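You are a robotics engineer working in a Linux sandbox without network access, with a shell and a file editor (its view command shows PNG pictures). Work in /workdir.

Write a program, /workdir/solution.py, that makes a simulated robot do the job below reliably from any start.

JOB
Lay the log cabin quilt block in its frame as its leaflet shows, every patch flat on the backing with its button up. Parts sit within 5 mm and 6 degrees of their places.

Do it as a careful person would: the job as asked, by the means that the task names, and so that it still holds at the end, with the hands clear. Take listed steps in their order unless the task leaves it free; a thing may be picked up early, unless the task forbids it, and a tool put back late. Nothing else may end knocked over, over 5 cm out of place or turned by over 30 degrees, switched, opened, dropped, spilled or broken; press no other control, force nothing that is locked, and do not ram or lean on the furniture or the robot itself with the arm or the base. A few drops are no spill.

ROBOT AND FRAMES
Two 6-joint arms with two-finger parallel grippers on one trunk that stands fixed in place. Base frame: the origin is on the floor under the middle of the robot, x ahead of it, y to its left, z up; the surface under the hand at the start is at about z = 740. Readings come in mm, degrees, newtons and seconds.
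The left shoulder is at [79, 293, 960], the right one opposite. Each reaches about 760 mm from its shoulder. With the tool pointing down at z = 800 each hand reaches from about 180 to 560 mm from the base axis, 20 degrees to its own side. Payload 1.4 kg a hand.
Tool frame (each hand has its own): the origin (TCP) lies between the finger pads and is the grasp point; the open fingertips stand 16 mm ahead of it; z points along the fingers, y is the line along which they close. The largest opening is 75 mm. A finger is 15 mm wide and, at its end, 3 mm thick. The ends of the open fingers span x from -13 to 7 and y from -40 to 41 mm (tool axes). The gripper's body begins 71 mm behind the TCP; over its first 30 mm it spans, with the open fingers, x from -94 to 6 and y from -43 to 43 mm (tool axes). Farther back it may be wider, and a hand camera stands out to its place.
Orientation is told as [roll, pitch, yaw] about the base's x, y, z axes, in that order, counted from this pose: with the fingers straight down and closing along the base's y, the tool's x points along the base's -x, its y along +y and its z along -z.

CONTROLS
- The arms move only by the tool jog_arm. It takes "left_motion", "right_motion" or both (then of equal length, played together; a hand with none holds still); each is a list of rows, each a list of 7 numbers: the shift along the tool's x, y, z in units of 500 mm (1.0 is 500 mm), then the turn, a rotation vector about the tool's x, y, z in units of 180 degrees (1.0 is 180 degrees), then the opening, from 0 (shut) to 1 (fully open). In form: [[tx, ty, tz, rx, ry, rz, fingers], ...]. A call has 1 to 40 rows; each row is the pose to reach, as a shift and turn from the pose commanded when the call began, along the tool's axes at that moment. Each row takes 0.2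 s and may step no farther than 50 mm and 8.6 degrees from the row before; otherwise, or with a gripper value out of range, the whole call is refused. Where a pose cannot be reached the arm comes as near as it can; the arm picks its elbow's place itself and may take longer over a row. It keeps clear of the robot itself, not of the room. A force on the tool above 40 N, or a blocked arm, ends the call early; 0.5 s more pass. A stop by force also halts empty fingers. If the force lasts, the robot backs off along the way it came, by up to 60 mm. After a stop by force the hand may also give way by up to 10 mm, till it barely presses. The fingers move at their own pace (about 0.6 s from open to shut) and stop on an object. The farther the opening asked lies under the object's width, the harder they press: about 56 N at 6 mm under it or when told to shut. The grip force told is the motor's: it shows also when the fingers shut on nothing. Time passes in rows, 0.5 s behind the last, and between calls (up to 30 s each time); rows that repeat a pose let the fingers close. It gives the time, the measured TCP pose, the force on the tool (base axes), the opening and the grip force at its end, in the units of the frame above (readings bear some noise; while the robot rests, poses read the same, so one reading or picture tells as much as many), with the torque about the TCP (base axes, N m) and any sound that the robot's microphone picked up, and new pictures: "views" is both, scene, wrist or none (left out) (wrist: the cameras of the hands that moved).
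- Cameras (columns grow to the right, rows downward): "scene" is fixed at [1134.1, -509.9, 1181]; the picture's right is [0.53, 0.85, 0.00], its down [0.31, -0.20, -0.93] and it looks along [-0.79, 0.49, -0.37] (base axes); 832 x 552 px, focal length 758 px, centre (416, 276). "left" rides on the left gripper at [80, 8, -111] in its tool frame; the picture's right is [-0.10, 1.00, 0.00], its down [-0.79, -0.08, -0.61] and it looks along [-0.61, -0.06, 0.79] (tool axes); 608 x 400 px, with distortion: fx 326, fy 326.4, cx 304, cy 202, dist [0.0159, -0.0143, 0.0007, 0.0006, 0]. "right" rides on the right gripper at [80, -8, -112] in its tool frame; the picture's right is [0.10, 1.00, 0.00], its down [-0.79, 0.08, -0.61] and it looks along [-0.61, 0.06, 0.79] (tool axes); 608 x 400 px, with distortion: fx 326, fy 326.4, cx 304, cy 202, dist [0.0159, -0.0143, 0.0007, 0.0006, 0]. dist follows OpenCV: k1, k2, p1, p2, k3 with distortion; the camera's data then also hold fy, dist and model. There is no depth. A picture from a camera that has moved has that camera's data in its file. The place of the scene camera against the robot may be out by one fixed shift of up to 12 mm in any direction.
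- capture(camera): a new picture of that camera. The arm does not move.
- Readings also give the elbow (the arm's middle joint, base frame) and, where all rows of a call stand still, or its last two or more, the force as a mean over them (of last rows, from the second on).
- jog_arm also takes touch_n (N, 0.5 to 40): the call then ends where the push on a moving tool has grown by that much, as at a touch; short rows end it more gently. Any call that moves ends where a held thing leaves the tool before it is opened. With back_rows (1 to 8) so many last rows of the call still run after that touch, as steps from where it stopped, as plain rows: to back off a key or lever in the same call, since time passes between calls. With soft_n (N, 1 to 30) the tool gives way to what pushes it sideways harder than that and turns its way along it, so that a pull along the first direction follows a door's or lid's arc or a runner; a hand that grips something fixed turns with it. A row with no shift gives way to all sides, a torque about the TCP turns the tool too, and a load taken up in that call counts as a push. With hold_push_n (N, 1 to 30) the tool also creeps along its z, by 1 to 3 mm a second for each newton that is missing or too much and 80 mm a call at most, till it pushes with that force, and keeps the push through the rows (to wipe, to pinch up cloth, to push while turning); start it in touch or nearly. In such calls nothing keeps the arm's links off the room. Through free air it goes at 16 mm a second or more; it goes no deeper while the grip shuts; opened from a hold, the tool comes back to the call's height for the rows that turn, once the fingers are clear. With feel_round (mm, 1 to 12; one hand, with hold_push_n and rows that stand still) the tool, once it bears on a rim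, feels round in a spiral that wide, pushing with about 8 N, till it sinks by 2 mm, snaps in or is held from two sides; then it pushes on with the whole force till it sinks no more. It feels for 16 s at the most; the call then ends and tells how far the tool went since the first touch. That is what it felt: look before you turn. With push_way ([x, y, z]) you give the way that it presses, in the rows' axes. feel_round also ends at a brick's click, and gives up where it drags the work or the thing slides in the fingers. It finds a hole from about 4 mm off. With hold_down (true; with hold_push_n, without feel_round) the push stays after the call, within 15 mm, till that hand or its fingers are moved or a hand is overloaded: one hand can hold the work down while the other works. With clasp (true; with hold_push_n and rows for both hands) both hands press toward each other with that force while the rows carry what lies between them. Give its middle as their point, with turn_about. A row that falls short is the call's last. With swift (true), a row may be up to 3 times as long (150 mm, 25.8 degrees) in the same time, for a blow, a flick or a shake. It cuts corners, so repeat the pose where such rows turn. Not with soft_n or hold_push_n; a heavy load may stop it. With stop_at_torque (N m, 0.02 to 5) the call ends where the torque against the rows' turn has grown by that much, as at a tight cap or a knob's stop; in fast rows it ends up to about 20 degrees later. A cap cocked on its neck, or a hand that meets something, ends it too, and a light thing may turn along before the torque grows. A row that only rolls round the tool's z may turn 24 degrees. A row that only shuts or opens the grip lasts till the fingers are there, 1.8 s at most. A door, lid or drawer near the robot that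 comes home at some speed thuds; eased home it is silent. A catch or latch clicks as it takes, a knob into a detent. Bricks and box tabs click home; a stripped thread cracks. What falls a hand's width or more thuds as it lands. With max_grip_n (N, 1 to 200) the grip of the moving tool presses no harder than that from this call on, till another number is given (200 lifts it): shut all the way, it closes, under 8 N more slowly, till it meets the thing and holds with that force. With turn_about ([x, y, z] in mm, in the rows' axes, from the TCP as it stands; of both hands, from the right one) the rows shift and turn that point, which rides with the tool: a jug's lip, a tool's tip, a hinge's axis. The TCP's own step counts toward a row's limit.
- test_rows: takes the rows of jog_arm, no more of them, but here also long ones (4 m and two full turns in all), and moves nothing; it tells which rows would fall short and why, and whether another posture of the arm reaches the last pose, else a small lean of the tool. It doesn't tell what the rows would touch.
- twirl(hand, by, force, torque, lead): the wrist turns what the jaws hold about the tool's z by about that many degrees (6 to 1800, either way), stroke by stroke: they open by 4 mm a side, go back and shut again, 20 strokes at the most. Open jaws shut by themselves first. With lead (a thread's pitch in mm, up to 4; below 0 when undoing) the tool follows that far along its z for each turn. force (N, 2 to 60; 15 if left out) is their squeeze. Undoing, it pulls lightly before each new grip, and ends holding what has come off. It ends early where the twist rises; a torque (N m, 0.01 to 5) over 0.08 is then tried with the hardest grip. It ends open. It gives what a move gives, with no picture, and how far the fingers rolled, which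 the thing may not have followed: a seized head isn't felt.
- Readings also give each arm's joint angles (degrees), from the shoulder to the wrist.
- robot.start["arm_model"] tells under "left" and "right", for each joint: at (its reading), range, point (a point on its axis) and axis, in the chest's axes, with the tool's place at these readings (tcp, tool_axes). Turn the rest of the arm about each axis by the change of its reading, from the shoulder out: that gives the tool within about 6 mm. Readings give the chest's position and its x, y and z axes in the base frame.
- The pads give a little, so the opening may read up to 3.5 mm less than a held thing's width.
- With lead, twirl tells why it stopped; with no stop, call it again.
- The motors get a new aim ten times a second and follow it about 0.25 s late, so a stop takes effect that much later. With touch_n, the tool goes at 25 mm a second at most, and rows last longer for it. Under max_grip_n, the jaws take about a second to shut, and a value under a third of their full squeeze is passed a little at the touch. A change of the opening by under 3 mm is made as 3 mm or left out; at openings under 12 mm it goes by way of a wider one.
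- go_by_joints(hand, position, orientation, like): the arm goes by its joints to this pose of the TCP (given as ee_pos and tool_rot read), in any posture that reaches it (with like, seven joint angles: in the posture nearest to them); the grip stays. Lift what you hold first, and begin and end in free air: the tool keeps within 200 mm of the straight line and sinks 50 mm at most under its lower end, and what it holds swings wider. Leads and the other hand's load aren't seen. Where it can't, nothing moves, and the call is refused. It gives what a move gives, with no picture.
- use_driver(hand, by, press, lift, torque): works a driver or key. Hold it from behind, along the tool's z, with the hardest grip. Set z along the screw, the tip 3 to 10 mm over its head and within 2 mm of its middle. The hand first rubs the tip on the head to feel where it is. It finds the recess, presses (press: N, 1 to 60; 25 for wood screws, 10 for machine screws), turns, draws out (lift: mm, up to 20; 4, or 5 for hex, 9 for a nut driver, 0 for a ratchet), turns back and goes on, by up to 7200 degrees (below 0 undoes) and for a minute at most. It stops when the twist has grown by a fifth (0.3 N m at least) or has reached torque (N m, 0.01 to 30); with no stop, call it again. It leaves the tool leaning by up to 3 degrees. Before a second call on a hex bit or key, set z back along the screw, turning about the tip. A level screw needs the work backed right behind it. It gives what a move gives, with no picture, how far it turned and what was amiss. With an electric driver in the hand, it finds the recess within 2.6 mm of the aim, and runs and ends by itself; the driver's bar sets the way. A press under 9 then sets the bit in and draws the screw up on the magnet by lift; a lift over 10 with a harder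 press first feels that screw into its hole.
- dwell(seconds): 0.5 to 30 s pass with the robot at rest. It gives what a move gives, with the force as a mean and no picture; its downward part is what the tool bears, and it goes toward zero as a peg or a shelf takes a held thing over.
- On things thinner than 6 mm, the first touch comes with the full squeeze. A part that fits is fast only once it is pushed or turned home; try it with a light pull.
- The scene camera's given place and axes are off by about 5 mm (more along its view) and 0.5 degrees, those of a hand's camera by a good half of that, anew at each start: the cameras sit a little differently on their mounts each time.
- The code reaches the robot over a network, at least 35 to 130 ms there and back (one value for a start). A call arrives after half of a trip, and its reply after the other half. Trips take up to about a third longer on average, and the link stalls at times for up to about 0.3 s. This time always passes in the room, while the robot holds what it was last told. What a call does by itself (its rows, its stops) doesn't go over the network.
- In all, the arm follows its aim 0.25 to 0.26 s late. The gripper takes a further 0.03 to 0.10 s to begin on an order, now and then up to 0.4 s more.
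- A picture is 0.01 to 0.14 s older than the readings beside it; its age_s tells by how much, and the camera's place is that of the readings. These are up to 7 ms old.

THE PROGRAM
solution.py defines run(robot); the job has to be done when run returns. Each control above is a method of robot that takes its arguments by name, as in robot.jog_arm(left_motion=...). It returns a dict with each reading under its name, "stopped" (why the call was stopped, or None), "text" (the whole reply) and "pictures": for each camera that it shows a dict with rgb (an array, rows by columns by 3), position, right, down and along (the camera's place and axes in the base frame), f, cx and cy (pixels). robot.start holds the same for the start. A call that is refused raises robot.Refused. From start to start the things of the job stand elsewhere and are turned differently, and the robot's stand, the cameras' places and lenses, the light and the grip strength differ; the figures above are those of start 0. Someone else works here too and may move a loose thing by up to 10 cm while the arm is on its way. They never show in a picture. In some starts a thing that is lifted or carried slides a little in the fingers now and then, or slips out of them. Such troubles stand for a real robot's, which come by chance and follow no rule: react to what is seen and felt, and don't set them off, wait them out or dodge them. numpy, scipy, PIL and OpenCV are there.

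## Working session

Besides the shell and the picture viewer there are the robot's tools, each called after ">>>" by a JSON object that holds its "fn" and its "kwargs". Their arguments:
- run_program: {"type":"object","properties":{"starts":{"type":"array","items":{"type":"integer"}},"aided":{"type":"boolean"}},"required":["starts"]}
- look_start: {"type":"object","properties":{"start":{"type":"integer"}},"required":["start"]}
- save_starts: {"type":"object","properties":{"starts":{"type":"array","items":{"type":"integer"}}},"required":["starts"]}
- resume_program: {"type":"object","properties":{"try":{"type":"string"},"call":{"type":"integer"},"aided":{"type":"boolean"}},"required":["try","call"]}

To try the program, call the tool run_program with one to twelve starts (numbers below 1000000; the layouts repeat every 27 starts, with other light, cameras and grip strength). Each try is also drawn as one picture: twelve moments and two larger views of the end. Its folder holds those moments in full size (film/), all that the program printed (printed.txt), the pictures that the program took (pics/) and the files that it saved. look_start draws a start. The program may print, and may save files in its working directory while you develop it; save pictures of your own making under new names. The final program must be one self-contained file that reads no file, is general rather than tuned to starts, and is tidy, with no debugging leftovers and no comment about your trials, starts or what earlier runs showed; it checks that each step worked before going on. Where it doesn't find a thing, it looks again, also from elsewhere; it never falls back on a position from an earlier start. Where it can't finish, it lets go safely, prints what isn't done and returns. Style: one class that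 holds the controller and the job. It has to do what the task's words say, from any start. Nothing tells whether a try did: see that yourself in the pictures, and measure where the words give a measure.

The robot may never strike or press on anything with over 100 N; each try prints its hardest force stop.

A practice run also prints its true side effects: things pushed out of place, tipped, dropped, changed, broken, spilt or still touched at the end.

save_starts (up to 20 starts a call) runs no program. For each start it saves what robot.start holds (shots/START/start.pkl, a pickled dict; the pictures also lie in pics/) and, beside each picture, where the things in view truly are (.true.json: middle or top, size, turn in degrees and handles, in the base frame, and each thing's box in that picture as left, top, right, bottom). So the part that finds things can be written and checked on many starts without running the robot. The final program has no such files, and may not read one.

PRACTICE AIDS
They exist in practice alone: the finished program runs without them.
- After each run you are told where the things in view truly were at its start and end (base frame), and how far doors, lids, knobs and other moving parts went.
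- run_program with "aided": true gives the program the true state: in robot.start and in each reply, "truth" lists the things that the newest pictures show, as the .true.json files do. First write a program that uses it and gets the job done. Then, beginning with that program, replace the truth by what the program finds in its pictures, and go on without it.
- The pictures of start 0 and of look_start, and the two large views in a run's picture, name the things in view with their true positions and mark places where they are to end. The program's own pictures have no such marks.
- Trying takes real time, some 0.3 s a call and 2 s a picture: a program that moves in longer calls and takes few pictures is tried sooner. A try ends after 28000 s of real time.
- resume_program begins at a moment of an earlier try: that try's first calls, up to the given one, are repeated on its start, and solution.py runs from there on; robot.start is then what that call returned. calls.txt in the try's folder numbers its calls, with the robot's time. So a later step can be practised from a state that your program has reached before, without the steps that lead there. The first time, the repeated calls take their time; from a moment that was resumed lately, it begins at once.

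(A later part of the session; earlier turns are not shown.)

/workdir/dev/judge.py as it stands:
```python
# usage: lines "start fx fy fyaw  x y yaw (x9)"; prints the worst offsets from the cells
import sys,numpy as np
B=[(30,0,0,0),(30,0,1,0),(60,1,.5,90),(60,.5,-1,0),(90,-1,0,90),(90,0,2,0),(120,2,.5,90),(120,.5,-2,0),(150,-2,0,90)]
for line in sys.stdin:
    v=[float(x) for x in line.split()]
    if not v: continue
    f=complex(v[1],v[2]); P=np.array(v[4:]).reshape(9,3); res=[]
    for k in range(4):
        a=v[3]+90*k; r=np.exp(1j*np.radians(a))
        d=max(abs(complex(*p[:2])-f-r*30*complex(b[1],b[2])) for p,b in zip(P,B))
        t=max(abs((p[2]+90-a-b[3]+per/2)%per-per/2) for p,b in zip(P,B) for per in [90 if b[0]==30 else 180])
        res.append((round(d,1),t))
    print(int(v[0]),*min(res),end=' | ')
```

```bash
cd /workdir/dev && cat > j38.txt <<'E'
4000 511 -124 72 511 -124 -18 483 -115 -108 505 -91 72 543 -119 -18 502 -152 72 454 -106 -18 514 -62 72 572 -128 162 492 -182 72
4001 415 54 12 415 54 -78 409 83 -78 441 75 -168 436 28 102 386 48 -168 403 113 102 470 82 12 443 -1 102 357 41 -168
4002 504 -196 -161 505 -195 19 495 -167 109 528 -172 19 528 -219 -71 477 -204 19 486 -138 -71 557 -161 -161 539 -247 -71 447 -215 -161
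4003 417 -136 -169 417 -135 -169 388 -141 -79 396 -109 101 443 -115 -169 422 -164 101 358 -146 11 390 -79 -79 473 -109 11 427 -194 -79
4004 362 -34 16 363 -33 -164 355 -5 -164 387 -11 -164 385 -57 106 334 -41 -164 347 25 -74 416 -2 15 393 -86 106 305 -49 -164
4005 425 45 -93 425 46 -93 427 75 87 456 59 -3 438 15 -93 396 47 177 429 105 -93 486 57 177 437 -16 87 366 48 177
4006 386 50 92 386 50 -179 385 80 -89 415 66 1 402 21 91 356 50 2 385 110 92 445 67 1 403 -9 -88 326 49 -179
4007 448 -193 124 448 -193 -56 432 -168 124 464 -164 -146 477 -209 124 424 -209 34 416 -143 -56 489 -146 34 495 -233 -56 398 -226 34
4008 387 -279 2 387 -279 -178 386 -249 -178 416 -263 -178 403 -308 -88 358 -279 2 386 -218 92 447 -261 -178 405 -338 -88 327 -282 -178
4009 488 -264 -15 489 -264 -15 461 -256 165 482 -231 75 521 -257 -15 481 -292 -105 431 -248 -15 489 -202 75 551 -264 -15 473 -321 75
4010 382 -299 -65 382 -299 25 370 -272 -65 403 -273 -155 408 -319 -65 356 -312 25 357 -245 -65 430 -259 25 422 -346 -65 328 -324 -155
4011 362 -264 99 361 -264 99 356 -235 9 388 -245 -171 380 -291 99 332 -268 -171 352 -205 -81 418 -239 9 386 -320 99 302 -273 -171
E
python judge.py < j38.txt
```

```text
4000 1.3 0.0 | 4001 1.0 0.0 | 4002 2.2 0.0 | 4003 1.7 0.0 | 4004 2.0 1.0 | 4005 1.1 0.0 | 4006 1.1 1.0 | 4007 1.7 0.0 | 4008 1.5 0.0 | 4009 2.0 0.0 | 4010 1.5 0.0 | 4011 1.5 0.0 | 
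```

View /workdir/runs/038_start4009/film.png

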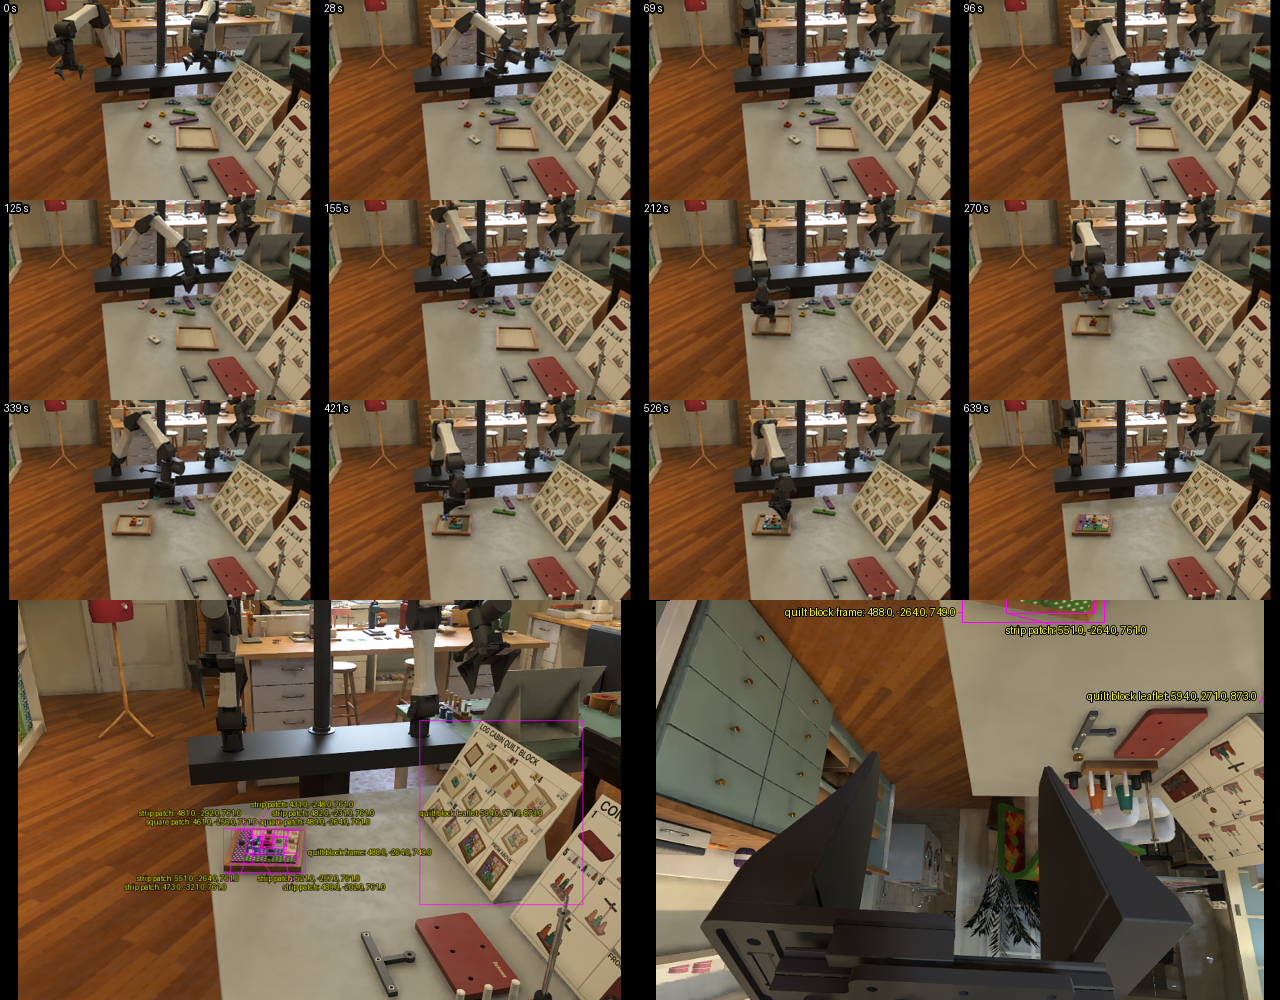

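>>> {"fn": "run_program", "kwargs": {"starts": [4012,4013,4014,4015,4016,4017,4018,4019,4020,4021,4022,4023]}}

```text
start 4012: the program ran to its end; ended at 656 s after 274 calls; force stops 0; side effects: none; picture: runs/039_start4012/film.png
truly, at the start (base frame, mm): quilt block frame middle [619.0, 32.0, 749.0], turned -1.0 degrees; square patch middle [541.0, 157.0, 753.0], turned -180.0 degrees; square patch middle [203.0, 79.0, 753.0], turned 6.0 degrees; strip patch middle [264.0, -48.0, 753.0], turned -36.0 degrees; strip patch middle [624.0, -177.0, 753.0], turned 77.0 degrees; strip patch middle [244.0, 178.0, 753.0], turned -162.0 degrees; strip patch middle [437.0, -111.0, 753.0], turned 95.0 degrees; strip patch middle [270.0, -148.0, 753.0], turned -127.0 degrees; strip patch middle [360.0, 152.0, 753.0], turned -122.0 degrees; strip patch middle [418.0, 21.0, 753.0], turned -32.0 degrees; quilt block leaflet middle [560.0, 311.0, 873.0], turned -1.0 degrees
truly, at the end (base frame, mm): quilt block frame middle [399.0, 18.0, 749.0], turned 12.0 degrees; square patch middle [399.0, 18.0, 761.0], turned -168.0 degrees; square patch middle [370.0, 12.0, 761.0], turned 12.0 degrees; strip patch middle [378.0, 44.0, 761.0], turned -78.0 degrees; strip patch middle [425.0, 39.0, 761.0], turned 12.0 degrees; strip patch middle [405.0, -11.0, 761.0], turned 102.0 degrees; strip patch middle [341.0, 6.0, 761.0], turned 12.0 degrees; strip patch middle [372.0, 74.0, 761.0], turned 102.0 degrees; strip patch middle [455.0, 46.0, 761.0], turned -168.0 degrees; strip patch middle [411.0, -41.0, 761.0], turned -78.0 degrees; quilt block leaflet middle [560.0, 311.0, 873.0], turned -1.0 degrees
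Trying again: the fingers missed the teal patch.
The block is laid.

start 4013: the simulator could not run this start; take another

start 4014: the program ran to its end; ended at 719 s after 289 calls; force stops 0; side effects: none; picture: runs/039_start4014/film.png
truly, at the start (base frame, mm): quilt block frame middle [691.0, 74.0, 749.0], turned -151.0 degrees; square patch middle [563.0, -188.0, 753.0], turned -11.0 degrees; square patch middle [532.0, -94.0, 753.0], turned -78.0 degrees; strip patch middle [282.0, -147.0, 753.0], turned -36.0 degrees; strip patch middle [321.0, 176.0, 753.0], turned -4.0 degrees; strip patch middle [516.0, 70.0, 753.0], turned -1.0 degrees; strip patch middle [371.0, -191.0, 753.0], turned 157.0 degrees; strip patch middle [428.0, 62.0, 753.0], turned 135.0 degrees; strip patch middle [483.0, 168.0, 753.0], turned -80.0 degrees; strip patch middle [272.0, 144.0, 753.0], turned -1.0 degrees; quilt block leaflet middle [545.0, 324.0, 873.0], turned 0.0 degrees
truly, at the end (base frame, mm): quilt block frame middle [409.0, 1.0, 749.0], turned -161.0 degrees; square patch middle [409.0, 2.0, 761.0], turned 19.0 degrees; square patch middle [399.0, 30.0, 761.0], turned -71.0 degrees; strip patch middle [432.0, 26.0, 761.0], turned -161.0 degrees; strip patch middle [433.0, -21.0, 761.0], turned -71.0 degrees; strip patch middle [381.0, -8.0, 761.0], turned 19.0 degrees; strip patch middle [390.0, 58.0, 761.0], turned 109.0 degrees; strip patch middle [461.0, 36.0, 761.0], turned 19.0 degrees; strip patch middle [443.0, -50.0, 761.0], turned 109.0 degrees; strip patch middle [353.0, -18.0, 761.0], turned 19.0 degrees; quilt block leaflet middle [545.0, 324.0, 873.0], turned 0.0 degrees
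The block is laid.

start 4015: the program ran to its end; ended at 670 s after 281 calls; force stops 0; side effects: none; picture: runs/039_start4015/film.png
truly, at the start (base frame, mm): quilt block frame middle [678.0, 121.0, 749.0], turned -94.0 degrees; square patch middle [285.0, -126.0, 753.0], turned 80.0 degrees; square patch middle [457.0, 60.0, 753.0], turned -176.0 degrees; strip patch middle [339.0, 38.0, 753.0], turned -94.0 degrees; strip patch middle [336.0, 165.0, 753.0], turned -8.0 degrees; strip patch middle [258.0, 257.0, 753.0], turned 1.0 degrees; strip patch middle [259.0, 9.0, 753.0], turned -159.0 degrees; strip patch middle [434.0, -53.0, 753.0], turned -161.0 degrees; strip patch middle [403.0, 156.0, 753.0], turned -18.0 degrees; strip patch middle [584.0, -140.0, 753.0], turned 176.0 degrees; quilt block leaflet middle [557.0, 373.0, 873.0], turned -1.0 degrees
truly, at the end (base frame, mm): quilt block frame middle [435.0, -167.0, 749.0], turned -110.0 degrees; square patch middle [435.0, -166.0, 761.0], turned -19.0 degrees; square patch middle [407.0, -157.0, 761.0], turned 71.0 degrees; strip patch middle [431.0, -134.0, 761.0], turned -109.0 degrees; strip patch middle [468.0, -162.0, 761.0], turned -19.0 degrees; strip patch middle [425.0, -194.0, 761.0], turned 71.0 degrees; strip patch middle [379.0, -146.0, 761.0], turned 161.0 degrees; strip patch middle [441.0, -105.0, 761.0], turned -110.0 degrees; strip patch middle [497.0, -172.0, 761.0], turned -19.0 degrees; strip patch middle [415.0, -223.0, 761.0], turned -109.0 degrees; quilt block leaflet middle [557.0, 373.0, 873.0], turned -1.0 degrees
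The block is laid.

start 4016: the program ran to its end; ended at 711 s after 296 calls; force stops 0; side effects: none; picture: runs/039_start4016/film.png
truly, at the start (base frame, mm): quilt block frame middle [691.0, -58.0, 749.0], turned 84.0 degrees; square patch middle [303.0, -232.0, 753.0], turned 60.0 degrees; square patch middle [251.0, 183.0, 753.0], turned -45.0 degrees; strip patch middle [358.0, -96.0, 753.0], turned -79.0 degrees; strip patch middle [353.0, 77.0, 753.0], turned -103.0 degrees; strip patch middle [489.0, 38.0, 753.0], turned -30.0 degrees; strip patch middle [512.0, -85.0, 753.0], turned 3.0 degrees; strip patch middle [490.0, -221.0, 753.0], turned 165.0 degrees; strip patch middle [420.0, 57.0, 753.0], turned -2.0 degrees; strip patch middle [245.0, -9.0, 753.0], turned -5.0 degrees; quilt block leaflet middle [533.0, 277.0, 873.0], turned -1.0 degrees
truly, at the end (base frame, mm): quilt block frame middle [438.0, -179.0, 749.0], turned 114.0 degrees; square patch middle [438.0, -179.0, 761.0], turned -157.0 degrees; square patch middle [426.0, -151.0, 761.0], turned -157.0 degrees; strip patch middle [459.0, -153.0, 761.0], turned -157.0 degrees; strip patch middle [463.0, -200.0, 761.0], turned -67.0 degrees; strip patch middle [411.0, -190.0, 761.0], turned -157.0 degrees; strip patch middle [414.0, -123.0, 761.0], turned 113.0 degrees; strip patch middle [487.0, -141.0, 761.0], turned -157.0 degrees; strip patch middle [476.0, -227.0, 761.0], turned -67.0 degrees; strip patch middle [383.0, -203.0, 761.0], turned 23.0 degrees; quilt block leaflet middle [533.0, 277.0, 873.0], turned -1.0 degrees
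The block is laid.

start 4017: the program ran to its end; ended at 717 s after 302 calls; force stops 0; side effects: none; picture: runs/039_start4017/film.png
truly, at the start (base frame, mm): quilt block frame middle [698.0, -84.0, 749.0], turned 78.0 degrees; square patch middle [597.0, 86.0, 753.0], turned -180.0 degrees; square patch middle [426.0, 112.0, 753.0], turned -102.0 degrees; strip patch middle [494.0, -200.0, 753.0], turned 148.0 degrees; strip patch middle [299.0, -13.0, 753.0], turned 112.0 degrees; strip patch middle [360.0, -130.0, 753.0], turned -67.0 degrees; strip patch middle [436.0, 10.0, 753.0], turned 38.0 degrees; strip patch middle [407.0, -300.0, 753.0], turned 73.0 degrees; strip patch middle [277.0, 144.0, 753.0], turned -26.0 degrees; strip patch middle [520.0, -44.0, 753.0], turned 10.0 degrees; quilt block leaflet middle [545.0, 274.0, 873.0], turned 0.0 degrees
truly, at the end (base frame, mm): quilt block frame middle [344.0, -170.0, 749.0], turned 93.0 degrees; square patch middle [344.0, -170.0, 761.0], turned -177.0 degrees; square patch middle [315.0, -171.0, 761.0], turned -87.0 degrees; strip patch middle [327.0, -141.0, 761.0], turned -87.0 degrees; strip patch middle [373.0, -153.0, 761.0], turned 3.0 degrees; strip patch middle [345.0, -199.0, 761.0], turned -87.0 degrees; strip patch middle [284.0, -173.0, 761.0], turned -177.0 degrees; strip patch middle [325.0, -111.0, 761.0], turned 93.0 degrees; strip patch middle [403.0, -151.0, 761.0], turned 4.0 degrees; strip patch middle [347.0, -229.0, 761.0], turned -87.0 degrees; quilt block leaflet middle [545.0, 274.0, 873.0], turned 0.0 degrees
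The block is laid.

start 4018: the program ran to its end; ended at 708 s after 297 calls; force stops 0; side effects: none; picture: runs/039_start4018/film.png
truly, at the start (base frame, mm): quilt block frame middle [664.0, 56.0, 749.0], turned -76.0 degrees; square patch middle [411.0, -145.0, 753.0], turned 42.0 degrees; square patch middle [390.0, -206.0, 753.0], turned -168.0 degrees; strip patch middle [465.0, -24.0, 753.0], turned 97.0 degrees; strip patch middle [237.0, 41.0, 753.0], turned 59.0 degrees; strip patch middle [582.0, -114.0, 753.0], turned 130.0 degrees; strip patch middle [349.0, 135.0, 753.0], turned -38.0 degrees; strip patch middle [370.0, 6.0, 753.0], turned -22.0 degrees; strip patch middle [443.0, 121.0, 753.0], turned 0.0 degrees; strip patch middle [501.0, 105.0, 753.0], turned 0.0 degrees; quilt block leaflet middle [579.0, 319.0, 873.0], turned 0.0 degrees
truly, at the end (base frame, mm): quilt block frame middle [418.0, -10.0, 749.0], turned -80.0 degrees; square patch middle [419.0, -10.0, 761.0], turned 100.0 degrees; square patch middle [414.0, 19.0, 761.0], turned 100.0 degrees; strip patch middle [445.0, 10.0, 761.0], turned -170.0 degrees; strip patch middle [439.0, -36.0, 761.0], turned 100.0 degrees; strip patch middle [390.0, -15.0, 761.0], turned -170.0 degrees; strip patch middle [407.0, 49.0, 761.0], turned -80.0 degrees; strip patch middle [475.0, 16.0, 761.0], turned 10.0 degrees; strip patch middle [444.0, -66.0, 761.0], turned 101.0 degrees; strip patch middle [359.0, -22.0, 761.0], turned -169.0 degrees; quilt block leaflet middle [579.0, 319.0, 873.0], turned 0.0 degrees
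The block is laid.

start 4019: the program ran to its end; ended at 827 s after 323 calls; force stops 0; side effects: none; picture: runs/039_start4019/film.png
truly, at the start (base frame, mm): quilt block frame middle [397.0, -129.0, 749.0], turned 132.0 degrees; square patch middle [267.0, 60.0, 753.0], turned 173.0 degrees; square patch middle [562.0, -199.0, 753.0], turned -152.0 degrees; strip patch middle [469.0, 232.0, 753.0], turned -160.0 degrees; strip patch middle [580.0, 277.0, 753.0], turned -78.0 degrees; strip patch middle [334.0, 272.0, 753.0], turned 95.0 degrees; strip patch middle [417.0, 47.0, 753.0], turned -90.0 degrees; strip patch middle [596.0, 175.0, 753.0], turned -26.0 degrees; strip patch middle [472.0, 111.0, 753.0], turned 96.0 degrees; strip patch middle [575.0, 54.0, 753.0], turned -93.0 degrees; thread guide bar middle [458.0, -370.0, 746.0], turned -90.0 degrees; cone stand base middle [587.0, -385.0, 748.0], turned -90.0 degrees; mast thumb nut middle [445.0, -495.0, 747.0], turned -90.0 degrees; spool pin middle [490.0, -550.0, 796.0], turned -90.0 degrees; spool pin middle [535.0, -550.0, 796.0], turned -90.0 degrees
truly, at the end (base frame, mm): quilt block frame middle [397.0, -129.0, 749.0], turned 132.0 degrees; square patch middle [397.0, -128.0, 761.0], turned 132.0 degrees; square patch middle [377.0, -106.0, 761.0], turned 42.0 degrees; strip patch middle [409.0, -98.0, 761.0], turned 42.0 degrees; strip patch middle [428.0, -140.0, 761.0], turned 132.0 degrees; strip patch middle [374.0, -148.0, 761.0], turned -138.0 degrees; strip patch middle [357.0, -83.0, 761.0], turned -48.0 degrees; strip patch middle [431.0, -77.0, 761.0], turned -138.0 degrees; strip patch middle [448.0, -163.0, 761.0], turned -48.0 degrees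; strip patch middle [352.0, -168.0, 761.0], turned -138.0 degrees; thread guide bar middle [458.0, -370.0, 746.0], turned -90.0 degrees; spool pin middle [490.0, -550.0, 796.0], turned -90.0 degrees; mast thumb nut middle [445.0, -495.0, 747.0], turned -90.0 degrees; spool pin middle [535.0, -550.0, 796.0], turned -90.0 degrees; cone stand base middle [587.0, -385.0, 748.0], turned -90.0 degrees; spool pin middle [580.0, -550.0, 796.0], turned -90.0 degrees
The block is laid.

start 4020: the program ran to its end; ended at 781 s after 336 calls; force stops 0; side effects: none; picture: runs/039_start4020/film.png
truly, at the start (base frame, mm): quilt block frame middle [652.0, 3.0, 749.0], turned 7.0 degrees; square patch middle [627.0, -139.0, 753.0], turned -11.0 degrees; square patch middle [260.0, 105.0, 753.0], turned 33.0 degrees; strip patch middle [343.0, -70.0, 753.0], turned -84.0 degrees; strip patch middle [265.0, -25.0, 753.0], turned 13.0 degrees; strip patch middle [416.0, -207.0, 753.0], turned -163.0 degrees; strip patch middle [548.0, -184.0, 753.0], turned -91.0 degrees; strip patch middle [410.0, -75.0, 753.0], turned -180.0 degrees; strip patch middle [416.0, 67.0, 753.0], turned 10.0 degrees; strip patch middle [514.0, 26.0, 753.0], turned 5.0 degrees; quilt block leaflet middle [568.0, 258.0, 873.0], turned -3.0 degrees
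truly, at the end (base frame, mm): quilt block frame middle [379.0, -263.0, 749.0], turned 9.0 degrees; square patch middle [379.0, -262.0, 761.0], turned 8.0 degrees; square patch middle [374.0, -233.0, 761.0], turned 8.0 degrees; strip patch middle [406.0, -243.0, 761.0], turned -172.0 degrees; strip patch middle [398.0, -289.0, 761.0], turned -82.0 degrees; strip patch middle [350.0, -266.0, 761.0], turned -172.0 degrees; strip patch middle [371.0, -203.0, 761.0], turned -82.0 degrees; strip patch middle [436.0, -238.0, 761.0], turned -172.0 degrees; strip patch middle [403.0, -318.0, 761.0], turned -82.0 degrees; strip patch middle [320.0, -272.0, 761.0], turned 8.0 degrees; quilt block leaflet middle [568.0, 258.0, 873.0], turned -3.0 degrees
Trying again: the fingers missed the purple patch.
Trying again: the red patch slipped from the fingers.
The block is laid.

start 4021: the program ran to its end; ended at 810 s after 345 calls; force stops 0; side effects: none; picture: runs/039_start4021/film.png
truly, at the start (base frame, mm): quilt block frame middle [658.0, -38.0, 749.0], turned 172.0 degrees; square patch middle [498.0, -161.0, 753.0], turned 146.0 degrees; square patch middle [244.0, -105.0, 753.0], turned 133.0 degrees; strip patch middle [593.0, -196.0, 753.0], turned 144.0 degrees; strip patch middle [437.0, -49.0, 753.0], turned 127.0 degrees; strip patch middle [400.0, -268.0, 753.0], turned -146.0 degrees; strip patch middle [293.0, 92.0, 753.0], turned 62.0 degrees; strip patch middle [329.0, -34.0, 753.0], turned -12.0 degrees; strip patch middle [187.0, 137.0, 753.0], turned 178.0 degrees; strip patch middle [473.0, 79.0, 753.0], turned -146.0 degrees; quilt block leaflet middle [525.0, 275.0, 873.0], turned 1.0 degrees
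truly, at the end (base frame, mm): quilt block frame middle [355.0, 0.0, 749.0], turned 171.0 degrees; square patch middle [354.0, 0.0, 761.0], turned 171.0 degrees; square patch middle [325.0, 5.0, 761.0], turned 81.0 degrees; strip patch middle [344.0, 32.0, 761.0], turned -99.0 degrees; strip patch middle [386.0, 10.0, 761.0], turned -9.0 degrees; strip patch middle [349.0, -29.0, 761.0], turned -99.0 degrees; strip patch middle [295.0, 10.0, 761.0], turned -10.0 degrees; strip patch middle [349.0, 62.0, 761.0], turned 80.0 degrees; strip patch middle [416.0, 6.0, 761.0], turned 171.0 degrees; strip patch middle [345.0, -58.0, 761.0], turned -99.0 degrees; quilt block leaflet middle [525.0, 275.0, 873.0], turned 1.0 degrees
Trying again: the yellow patch is out of this grip's reach.
Trying again: the frame was not where expected.
The block is laid.

start 4022: the program ran to its end; ended at 625 s after 272 calls; force stops 0; side effects: none; picture: runs/039_start4022/film.png
truly, at the start (base frame, mm): quilt block frame middle [670.0, -33.0, 749.0], turned -64.0 degrees; square patch middle [324.0, -75.0, 753.0], turned 1.0 degrees; square patch middle [282.0, 167.0, 753.0], turned -111.0 degrees; strip patch middle [344.0, 55.0, 753.0], turned 145.0 degrees; strip patch middle [257.0, 55.0, 753.0], turned 89.0 degrees; strip patch middle [416.0, -171.0, 753.0], turned -145.0 degrees; strip patch middle [509.0, -171.0, 753.0], turned 12.0 degrees; strip patch middle [406.0, -21.0, 753.0], turned 95.0 degrees; strip patch middle [450.0, 75.0, 753.0], turned 0.0 degrees; strip patch middle [508.0, 26.0, 753.0], turned 4.0 degrees; quilt block leaflet middle [541.0, 258.0, 873.0], turned -1.0 degrees
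truly, at the end (base frame, mm): quilt block frame middle [356.0, -242.0, 749.0], turned -64.0 degrees; square patch middle [356.0, -242.0, 761.0], turned 26.0 degrees; square patch middle [343.0, -215.0, 761.0], turned 116.0 degrees; strip patch middle [376.0, -215.0, 761.0], turned -154.0 degrees; strip patch middle [382.0, -262.0, 761.0], turned 116.0 degrees; strip patch middle [329.0, -254.0, 761.0], turned -154.0 degrees; strip patch middle [330.0, -187.0, 761.0], turned -64.0 degrees; strip patch middle [403.0, -202.0, 761.0], turned 25.0 degrees; strip patch middle [396.0, -289.0, 761.0], turned -64.0 degrees; strip patch middle [301.0, -269.0, 761.0], turned 26.0 degrees; quilt block leaflet middle [541.0, 258.0, 873.0], turned -1.0 degrees
The block is laid.

start 4023: the program ran to its end; ended at 636 s after 266 calls; force stops 0; side effects: none; picture: runs/039_start4023/film.png
truly, at the start (base frame, mm): quilt block frame middle [649.0, 75.0, 749.0], turned 22.0 degrees; square patch middle [191.0, 66.0, 753.0], turned -28.0 degrees; square patch middle [456.0, 123.0, 753.0], turned 19.0 degrees; strip patch middle [379.0, -18.0, 753.0], turned 10.0 degrees; strip patch middle [310.0, -140.0, 753.0], turned 104.0 degrees; strip patch middle [304.0, 111.0, 753.0], turned -20.0 degrees; strip patch middle [405.0, -160.0, 753.0], turned -69.0 degrees; strip patch middle [298.0, -27.0, 753.0], turned 29.0 degrees; strip patch middle [391.0, 119.0, 753.0], turned -10.0 degrees; strip patch middle [478.0, -11.0, 753.0], turned -8.0 degrees; quilt block leaflet middle [502.0, 321.0, 873.0], turned 0.0 degrees
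truly, at the end (base frame, mm): quilt block frame middle [494.0, -162.0, 749.0], turned 24.0 degrees; square patch middle [494.0, -162.0, 761.0], turned -67.0 degrees; square patch middle [483.0, -135.0, 761.0], turned -157.0 degrees; strip patch middle [516.0, -137.0, 761.0], turned 23.0 degrees; strip patch middle [520.0, -183.0, 761.0], turned 113.0 degrees; strip patch middle [467.0, -173.0, 761.0], turned 23.0 degrees; strip patch middle [471.0, -107.0, 761.0], turned -67.0 degrees; strip patch middle [543.0, -124.0, 761.0], turned 23.0 degrees; strip patch middle [532.0, -211.0, 761.0], turned -67.0 degrees; strip patch middle [439.0, -187.0, 761.0], turned 24.0 degrees; quilt block leaflet middle [502.0, 321.0, 873.0], turned 0.0 degrees
Trying again: the yellow patch is out of this grip's reach.
The block is laid.
```

```bash
cd /workdir/dev && cat > j39.txt <<'E'
4012 399 18 12 399 18 -168 370 12 12 378 44 -78 425 39 12 405 -11 102 341 6 12 372 74 102 455 46 -168 411 -41 -78
4014 409 1 -161 409 2 19 399 30 -71 432 26 -161 433 -21 -71 381 -8 19 390 58 109 461 36 19 443 -50 109 353 -18 19
4015 435 -167 -110 435 -166 -19 407 -157 71 431 -134 -109 468 -162 -19 425 -194 71 379 -146 161 441 -105 -110 497 -172 -19 415 -223 -109
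4016 438 -179 114 438 -179 -157 426 -151 -157 459 -153 -157 463 -200 -67 411 -190 -157 414 -123 113 487 -141 -157 476 -227 -67 383 -203 23
4017 344 -170 93 344 -170 -177 315 -171 -87 327 -141 -87 373 -153 3 345 -199 -87 284 -173 -177 325 -111 93 403 -151 4 347 -229 -87
4018 418 -10 -80 419 -10 100 414 19 100 445 10 -170 439 -36 100 390 -15 -170 407 49 -80 475 16 10 444 -66 101 359 -22 -169
4019 397 -129 132 397 -128 132 377 -106 42 409 -98 42 428 -140 132 374 -148 -138 357 -83 -48 431 -77 -138 448 -163 -48 352 -168 -138
4020 379 -263 9 379 -262 8 374 -233 8 406 -243 -172 398 -289 -82 350 -266 -172 371 -203 -82 436 -238 -172 403 -318 -82 320 -272 8
4021 355 0 171 354 0 171 325 5 81 344 32 -99 386 10 -9 349 -29 -99 295 10 -10 349 62 80 416 6 171 345 -58 -99
4022 356 -242 -64 356 -242 26 343 -215 116 376 -215 -154 382 -262 116 329 -254 -154 330 -187 -64 403 -202 25 396 -289 -64 301 -269 26
4023 494 -162 24 494 -162 -67 483 -135 -157 516 -137 23 520 -183 113 467 -173 23 471 -107 -67 543 -124 23 532 -211 -67 439 -187 24
E
python judge.py < j39.txt
```

```text
4012 1.0 0.0 | 4014 1.5 0.0 | 4015 1.5 1.0 | 4016 1.3 1.0 | 4017 1.1 1.0 | 4018 1.6 1.0 | 4019 1.4 0.0 | 4020 1.9 1.0 | 4021 1.5 1.0 | 4022 1.3 1.0 | 4023 1.4 1.0 | 
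```

>>> {"fn": "run_program", "kwargs": {"starts": [4024,4025,4026,4040,4027,4038,4052,4053,4032,4033,4034,4050]}}

```text
start 4024: the program ran to its end; ended at 658 s after 279 calls; force stops 0; side effects: none; picture: runs/040_start4024/film.png
truly, at the start (base frame, mm): quilt block frame middle [633.0, 58.0, 749.0], turned -88.0 degrees; square patch middle [276.0, -166.0, 753.0], turned 128.0 degrees; square patch middle [229.0, -81.0, 753.0], turned -173.0 degrees; strip patch middle [324.0, -53.0, 753.0], turned -15.0 degrees; strip patch middle [225.0, 30.0, 753.0], turned 32.0 degrees; strip patch middle [331.0, 59.0, 753.0], turned -14.0 degrees; strip patch middle [446.0, -239.0, 753.0], turned -143.0 degrees; strip patch middle [508.0, -124.0, 753.0], turned -97.0 degrees; strip patch middle [401.0, 77.0, 753.0], turned 1.0 degrees; strip patch middle [481.0, 74.0, 753.0], turned -25.0 degrees; quilt block leaflet middle [483.0, 270.0, 873.0], turned 1.0 degrees
truly, at the end (base frame, mm): quilt block frame middle [400.0, -204.0, 749.0], turned -88.0 degrees; square patch middle [400.0, -204.0, 761.0], turned 92.0 degrees; square patch middle [370.0, -205.0, 761.0], turned -178.0 degrees; strip patch middle [384.0, -175.0, 761.0], turned -88.0 degrees; strip patch middle [429.0, -188.0, 761.0], turned 2.0 degrees; strip patch middle [400.0, -234.0, 761.0], turned 92.0 degrees; strip patch middle [340.0, -205.0, 761.0], turned -178.0 degrees; strip patch middle [383.0, -145.0, 761.0], turned 92.0 degrees; strip patch middle [459.0, -187.0, 761.0], turned -178.0 degrees; strip patch middle [403.0, -264.0, 761.0], turned -88.0 degrees; quilt block leaflet middle [483.0, 272.0, 873.0], turned 1.0 degrees
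Trying again: the frame was not where expected.
Trying again: the frame was not where expected.
Trying again: the frame was not where expected.
Trying again: the frame was not where expected.
The block is laid.

start 4025: the program ran to its end; ended at 709 s after 279 calls; force stops 0; side effects: none; picture: runs/040_start4025/film.png
truly, at the start (base frame, mm): quilt block frame middle [695.0, -64.0, 749.0], turned 166.0 degrees; square patch middle [435.0, -151.0, 753.0], turned -91.0 degrees; square patch middle [283.0, 136.0, 753.0], turned 19.0 degrees; strip patch middle [266.0, 263.0, 753.0], turned 69.0 degrees; strip patch middle [274.0, -154.0, 753.0], turned 173.0 degrees; strip patch middle [269.0, 26.0, 753.0], turned -31.0 degrees; strip patch middle [480.0, -93.0, 753.0], turned 104.0 degrees; strip patch middle [354.0, -171.0, 753.0], turned 159.0 degrees; strip patch middle [394.0, 94.0, 753.0], turned -16.0 degrees; strip patch middle [486.0, 52.0, 753.0], turned 13.0 degrees; quilt block leaflet middle [545.0, 274.0, 873.0], turned 0.0 degrees
truly, at the end (base frame, mm): quilt block frame middle [458.0, -248.0, 749.0], turned 165.0 degrees; square patch middle [458.0, -248.0, 761.0], turned -15.0 degrees; square patch middle [429.0, -240.0, 761.0], turned -15.0 degrees; strip patch middle [451.0, -215.0, 761.0], turned 75.0 degrees; strip patch middle [490.0, -241.0, 761.0], turned 165.0 degrees; strip patch middle [450.0, -276.0, 761.0], turned 75.0 degrees; strip patch middle [400.0, -232.0, 761.0], turned 165.0 degrees; strip patch middle [459.0, -186.0, 761.0], turned -105.0 degrees; strip patch middle [520.0, -248.0, 761.0], turned -15.0 degrees; strip patch middle [443.0, -305.0, 761.0], turned -105.0 degrees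; quilt block leaflet middle [545.0, 274.0, 873.0], turned 0.0 degrees
Trying again: the white patch is out of this grip's reach.
The block is laid.

start 4026: the program ran to its end; ended at 629 s after 272 calls; force stops 0; side effects: none; picture: runs/040_start4026/film.png
truly, at the start (base frame, mm): quilt block frame middle [645.0, -30.0, 749.0], turned -146.0 degrees; square patch middle [381.0, 4.0, 753.0], turned -107.0 degrees; square patch middle [198.0, 178.0, 753.0], turned 37.0 degrees; strip patch middle [354.0, -247.0, 753.0], turned -40.0 degrees; strip patch middle [267.0, 8.0, 753.0], turned 97.0 degrees; strip patch middle [357.0, 95.0, 753.0], turned -19.0 degrees; strip patch middle [259.0, 111.0, 753.0], turned -176.0 degrees; strip patch middle [456.0, 71.0, 753.0], turned -22.0 degrees; quilt block leaflet middle [423.0, -98.0, 897.0], turned -176.0 degrees
truly, at the end (base frame, mm): quilt block frame middle [464.0, 207.0, 749.0], turned -147.0 degrees; square patch middle [464.0, 208.0, 761.0], turned -57.0 degrees; square patch middle [448.0, 232.0, 761.0], turned -57.0 degrees; strip patch middle [481.0, 236.0, 761.0], turned -147.0 degrees; strip patch middle [493.0, 191.0, 761.0], turned 123.0 degrees; strip patch middle [439.0, 192.0, 761.0], turned 33.0 degrees; strip patch middle [432.0, 258.0, 761.0], turned -57.0 degrees; strip patch middle [506.0, 253.0, 761.0], turned -147.0 degrees; strip patch middle [510.0, 166.0, 761.0], turned -57.0 degrees; strip patch middle [414.0, 175.0, 761.0], turned 33.0 degrees; quilt block leaflet middle [422.0, -107.0, 873.0], turned -172.0 degrees
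The block is laid.

start 4040: the program ran to its end; ended at 629 s after 264 calls; force stops 0; side effects: none; picture: runs/040_start4040/film.png
truly, at the start (base frame, mm): quilt block frame middle [710.0, -121.0, 749.0], turned 176.0 degrees; square patch middle [415.0, 24.0, 753.0], turned 101.0 degrees; square patch middle [304.0, 56.0, 753.0], turned 118.0 degrees; strip patch middle [369.0, -190.0, 753.0], turned -96.0 degrees; strip patch middle [602.0, 63.0, 753.0], turned 81.0 degrees; strip patch middle [476.0, -193.0, 753.0], turned -133.0 degrees; strip patch middle [453.0, -66.0, 753.0], turned 1.0 degrees; strip patch middle [241.0, -55.0, 753.0], turned -9.0 degrees; strip patch middle [410.0, 128.0, 753.0], turned 70.0 degrees; strip patch middle [521.0, 43.0, 753.0], turned 11.0 degrees; quilt block leaflet middle [528.0, 281.0, 873.0], turned -1.0 degrees
truly, at the end (base frame, mm): quilt block frame middle [503.0, -265.0, 749.0], turned 176.0 degrees; square patch middle [504.0, -265.0, 761.0], turned 85.0 degrees; square patch middle [475.0, -262.0, 761.0], turned 85.0 degrees; strip patch middle [491.0, -234.0, 761.0], turned -95.0 degrees; strip patch middle [535.0, -252.0, 761.0], turned -5.0 degrees; strip patch middle [502.0, -294.0, 761.0], turned -95.0 degrees; strip patch middle [445.0, -259.0, 761.0], turned -5.0 degrees; strip patch middle [493.0, -204.0, 761.0], turned 86.0 degrees; strip patch middle [565.0, -254.0, 761.0], turned -4.0 degrees; strip patch middle [498.0, -324.0, 761.0], turned 86.0 degrees; quilt block leaflet middle [528.0, 281.0, 873.0], turned -1.0 degrees
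The block is laid.

start 4027: the program ran to its end; ended at 859 s after 364 calls; force stops 0; side effects: none; picture: runs/040_start4027/film.png
truly, at the start (base frame, mm): quilt block frame middle [740.0, 128.0, 749.0], turned 69.0 degrees; square patch middle [529.0, -17.0, 753.0], turned 97.0 degrees; square patch middle [362.0, 137.0, 753.0], turned -66.0 degrees; strip patch middle [365.0, 224.0, 753.0], turned 13.0 degrees; strip patch middle [313.0, 59.0, 753.0], turned -10.0 degrees; strip patch middle [473.0, 137.0, 753.0], turned -7.0 degrees; strip patch middle [724.0, -93.0, 753.0], turned 58.0 degrees; strip patch middle [433.0, 17.0, 753.0], turned 97.0 degrees; strip patch middle [377.0, -154.0, 753.0], turned -6.0 degrees; strip patch middle [539.0, 136.0, 753.0], turned 176.0 degrees; quilt block leaflet middle [595.0, 374.0, 873.0], turned 0.0 degrees
truly, at the end (base frame, mm): quilt block frame middle [496.0, -122.0, 749.0], turned 73.0 degrees; square patch middle [496.0, -122.0, 761.0], turned -17.0 degrees; square patch middle [468.0, -113.0, 761.0], turned -107.0 degrees; strip patch middle [490.0, -90.0, 761.0], turned -107.0 degrees; strip patch middle [529.0, -116.0, 761.0], turned 163.0 degrees; strip patch middle [487.0, -150.0, 761.0], turned 73.0 degrees; strip patch middle [439.0, -104.0, 761.0], turned -17.0 degrees; strip patch middle [499.0, -60.0, 761.0], turned 73.0 degrees; strip patch middle [558.0, -125.0, 761.0], turned -17.0 degrees; strip patch middle [479.0, -180.0, 761.0], turned -107.0 degrees; quilt block leaflet middle [595.0, 374.0, 873.0], turned 0.0 degrees
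Trying again: the red patch is out of this grip's reach.
Trying again: the red patch was not where expected.
Trying again: the white patch was not where expected.
The block is laid.

start 4038: the program ran to its end; ended at 753 s after 305 calls; force stops 0; side effects: none; picture: runs/040_start4038/film.png
truly, at the start (base frame, mm): quilt block frame middle [578.0, -105.0, 749.0], turned 99.0 degrees; square patch middle [547.0, 31.0, 753.0], turned 164.0 degrees; square patch middle [465.0, 105.0, 753.0], turned 123.0 degrees; strip patch middle [180.0, 152.0, 753.0], turned -123.0 degrees; strip patch middle [284.0, -123.0, 753.0], turned 162.0 degrees; strip patch middle [199.0, 23.0, 753.0], turned -137.0 degrees; strip patch middle [370.0, -99.0, 753.0], turned 26.0 degrees; strip patch middle [294.0, -14.0, 753.0], turned 1.0 degrees; strip patch middle [343.0, 64.0, 753.0], turned 1.0 degrees; strip patch middle [339.0, -208.0, 753.0], turned -83.0 degrees; quilt block leaflet middle [491.0, 270.0, 873.0], turned 1.0 degrees
truly, at the end (base frame, mm): quilt block frame middle [363.0, -264.0, 749.0], turned 99.0 degrees; square patch middle [363.0, -264.0, 761.0], turned 99.0 degrees; square patch middle [358.0, -235.0, 761.0], turned 9.0 degrees; strip patch middle [389.0, -244.0, 761.0], turned 9.0 degrees; strip patch middle [382.0, -291.0, 761.0], turned 99.0 degrees; strip patch middle [333.0, -268.0, 761.0], turned -171.0 degrees; strip patch middle [354.0, -204.0, 761.0], turned -81.0 degrees; strip patch middle [420.0, -239.0, 761.0], turned 9.0 degrees; strip patch middle [387.0, -320.0, 761.0], turned 99.0 degrees; strip patch middle [304.0, -273.0, 761.0], turned 9.0 degrees; quilt block leaflet middle [491.0, 270.0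, 873.0], turned 1.0 degrees
The block is laid.

start 4052: the program ran to its end; ended at 655 s after 262 calls; force stops 0; side effects: none; picture: runs/040_start4052/film.png
truly, at the start (base frame, mm): quilt block frame middle [695.0, -64.0, 749.0], turned 166.0 degrees; square patch middle [435.0, -151.0, 753.0], turned -91.0 degrees; square patch middle [283.0, 136.0, 753.0], turned 19.0 degrees; strip patch middle [266.0, 263.0, 753.0], turned 69.0 degrees; strip patch middle [274.0, -154.0, 753.0], turned 173.0 degrees; strip patch middle [269.0, 26.0, 753.0], turned -31.0 degrees; strip patch middle [480.0, -93.0, 753.0], turned 104.0 degrees; strip patch middle [354.0, -171.0, 753.0], turned 159.0 degrees; strip patch middle [394.0, 94.0, 753.0], turned -16.0 degrees; strip patch middle [486.0, 52.0, 753.0], turned 13.0 degrees; quilt block leaflet middle [545.0, 274.0, 873.0], turned 0.0 degrees
truly, at the end (base frame, mm): quilt block frame middle [457.0, -264.0, 749.0], turned 166.0 degrees; square patch middle [456.0, -263.0, 761.0], turned 166.0 degrees; square patch middle [428.0, -256.0, 761.0], turned 76.0 degrees; strip patch middle [449.0, -231.0, 761.0], turned -104.0 degrees; strip patch middle [489.0, -256.0, 761.0], turned 166.0 degrees; strip patch middle [449.0, -292.0, 761.0], turned 76.0 degrees; strip patch middle [398.0, -248.0, 761.0], turned 166.0 degrees; strip patch middle [456.0, -201.0, 761.0], turned -104.0 degrees; strip patch middle [518.0, -263.0, 761.0], turned -14.0 degrees; strip patch middle [442.0, -321.0, 761.0], turned -104.0 degrees; quilt block leaflet middle [545.0, 274.0, 873.0], turned 0.0 degrees
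The block is laid.

start 4053: the simulator could not run this start; take another

start 4032: the program ran to its end; ended at 772 s after 325 calls; force stops 0; side effects: none; picture: runs/040_start4032/film.png
truly, at the start (base frame, mm): quilt block frame middle [677.0, 82.0, 749.0], turned -94.0 degrees; square patch middle [293.0, 72.0, 753.0], turned -171.0 degrees; square patch middle [364.0, 110.0, 753.0], turned 5.0 degrees; strip patch middle [522.0, 202.0, 753.0], turned -71.0 degrees; strip patch middle [306.0, 228.0, 753.0], turned 6.0 degrees; strip patch middle [259.0, 334.0, 753.0], turned -131.0 degrees; strip patch middle [634.0, -159.0, 753.0], turned 98.0 degrees; strip patch middle [368.0, -17.0, 753.0], turned 1.0 degrees; strip patch middle [479.0, 4.0, 753.0], turned -129.0 degrees; strip patch middle [383.0, -135.0, 753.0], turned 69.0 degrees; quilt block leaflet middle [529.0, 381.0, 873.0], turned 0.0 degrees
truly, at the end (base frame, mm): quilt block frame middle [426.0, 47.0, 749.0], turned -94.0 degrees; square patch middle [426.0, 48.0, 761.0], turned -93.0 degrees; square patch middle [428.0, 77.0, 761.0], turned 87.0 degrees; strip patch middle [457.0, 61.0, 761.0], turned -3.0 degrees; strip patch middle [439.0, 17.0, 761.0], turned -93.0 degrees; strip patch middle [397.0, 50.0, 761.0], turned -3.0 degrees; strip patch middle [430.0, 108.0, 761.0], turned -93.0 degrees; strip patch middle [487.0, 59.0, 761.0], turned 176.0 degrees; strip patch middle [438.0, -13.0, 761.0], turned -94.0 degrees; strip patch middle [367.0, 51.0, 761.0], turned -3.0 degrees; quilt block leaflet middle [529.0, 381.0, 873.0], turned 0.0 degrees
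The block is laid.

start 4033: the program ran to its end; ended at 699 s after 294 calls; force stops 0; side effects: none; picture: runs/040_start4033/film.png
truly, at the start (base frame, mm): quilt block frame middle [639.0, 107.0, 749.0], turned 90.0 degrees; square patch middle [431.0, 225.0, 753.0], turned 130.0 degrees; square patch middle [439.0, -154.0, 753.0], turned -95.0 degrees; strip patch middle [391.0, 105.0, 753.0], turned 10.0 degrees; strip patch middle [280.0, 128.0, 753.0], turned -25.0 degrees; strip patch middle [303.0, -146.0, 753.0], turned 172.0 degrees; strip patch middle [556.0, -79.0, 753.0], turned 67.0 degrees; strip patch middle [310.0, 3.0, 753.0], turned -128.0 degrees; strip patch middle [237.0, 328.0, 753.0], turned -171.0 degrees; strip patch middle [459.0, 73.0, 753.0], turned -166.0 degrees; quilt block leaflet middle [532.0, 373.0, 873.0], turned 0.0 degrees
truly, at the end (base frame, mm): quilt block frame middle [469.0, -161.0, 749.0], turned 93.0 degrees; square patch middle [469.0, -161.0, 761.0], turned 93.0 degrees; square patch middle [467.0, -132.0, 761.0], turned -87.0 degrees; strip patch middle [498.0, -144.0, 761.0], turned 3.0 degrees; strip patch middle [486.0, -190.0, 761.0], turned -87.0 degrees; strip patch middle [440.0, -162.0, 761.0], turned -177.0 degrees; strip patch middle [466.0, -101.0, 761.0], turned 93.0 degrees; strip patch middle [528.0, -142.0, 761.0], turned -177.0 degrees; strip patch middle [488.0, -219.0, 761.0], turned -87.0 degrees; strip patch middle [410.0, -165.0, 761.0], turned -177.0 degrees; quilt block leaflet middle [532.0, 373.0, 873.0], turned 0.0 degrees
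The block is laid.

start 4034: the program ran to its end; ended at 690 s after 301 calls; force stops 0; side effects: none; picture: runs/040_start4034/film.png
truly, at the start (base frame, mm): quilt block frame middle [709.0, -20.0, 749.0], turned 111.0 degrees; square patch middle [683.0, 152.0, 753.0], turned 153.0 degrees; square patch middle [304.0, -172.0, 753.0], turned -132.0 degrees; strip patch middle [344.0, -33.0, 753.0], turned -127.0 degrees; strip patch middle [416.0, -187.0, 753.0], turned 89.0 degrees; strip patch middle [325.0, 62.0, 753.0], turned 65.0 degrees; strip patch middle [515.0, 19.0, 753.0], turned -64.0 degrees; strip patch middle [428.0, 3.0, 753.0], turned -3.0 degrees; strip patch middle [319.0, 197.0, 753.0], turned -33.0 degrees; strip patch middle [472.0, 113.0, 753.0], turned -96.0 degrees; quilt block leaflet middle [629.0, 294.0, 873.0], turned 3.0 degrees
truly, at the end (base frame, mm): quilt block frame middle [445.0, -196.0, 749.0], turned 125.0 degrees; square patch middle [445.0, -195.0, 761.0], turned 124.0 degrees; square patch middle [429.0, -171.0, 761.0], turned 124.0 degrees; strip patch middle [461.0, -166.0, 761.0], turned -146.0 degrees; strip patch middle [474.0, -211.0, 761.0], turned -56.0 degrees; strip patch middle [421.0, -212.0, 761.0], turned 34.0 degrees; strip patch middle [412.0, -146.0, 761.0], turned -56.0 degrees; strip patch middle [486.0, -149.0, 761.0], turned 34.0 degrees; strip patch middle [492.0, -236.0, 761.0], turned -56.0 degrees; strip patch middle [395.0, -229.0, 761.0], turned 34.0 degrees; quilt block leaflet middle [629.0, 294.0, 873.0], turned 3.0 degrees
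Trying again: the red patch is out of this grip's reach.
The block is laid.

start 4050: the program ran to its end; ended at 669 s after 288 calls; force stops 0; side effects: none; picture: runs/040_start4050/film.png
truly, at the start (base frame, mm): quilt block frame middle [649.0, 75.0, 749.0], turned 22.0 degrees; square patch middle [191.0, 66.0, 753.0], turned -28.0 degrees; square patch middle [456.0, 123.0, 753.0], turned 19.0 degrees; strip patch middle [379.0, -18.0, 753.0], turned 10.0 degrees; strip patch middle [310.0, -140.0, 753.0], turned 104.0 degrees; strip patch middle [304.0, 111.0, 753.0], turned -20.0 degrees; strip patch middle [405.0, -160.0, 753.0], turned -69.0 degrees; strip patch middle [298.0, -27.0, 753.0], turned 29.0 degrees; strip patch middle [391.0, 119.0, 753.0], turned -10.0 degrees; strip patch middle [478.0, -11.0, 753.0], turned -8.0 degrees; quilt block leaflet middle [502.0, 321.0, 873.0], turned 0.0 degrees
truly, at the end (base frame, mm): quilt block frame middle [449.0, -209.0, 749.0], turned 22.0 degrees; square patch middle [449.0, -209.0, 761.0], turned -68.0 degrees; square patch middle [438.0, -182.0, 761.0], turned 22.0 degrees; strip patch middle [471.0, -184.0, 761.0], turned -158.0 degrees; strip patch middle [474.0, -231.0, 761.0], turned 112.0 degrees; strip patch middle [422.0, -220.0, 761.0], turned 22.0 degrees; strip patch middle [428.0, -153.0, 761.0], turned -68.0 degrees; strip patch middle [499.0, -172.0, 761.0], turned 22.0 degrees; strip patch middle [486.0, -258.0, 761.0], turned 112.0 degrees; strip patch middle [394.0, -232.0, 761.0], turned 22.0 degrees; quilt block leaflet middle [502.0, 321.0, 873.0], turned 0.0 degrees
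Trying again: the yellow patch is out of this grip's reach.
The block is laid.
```

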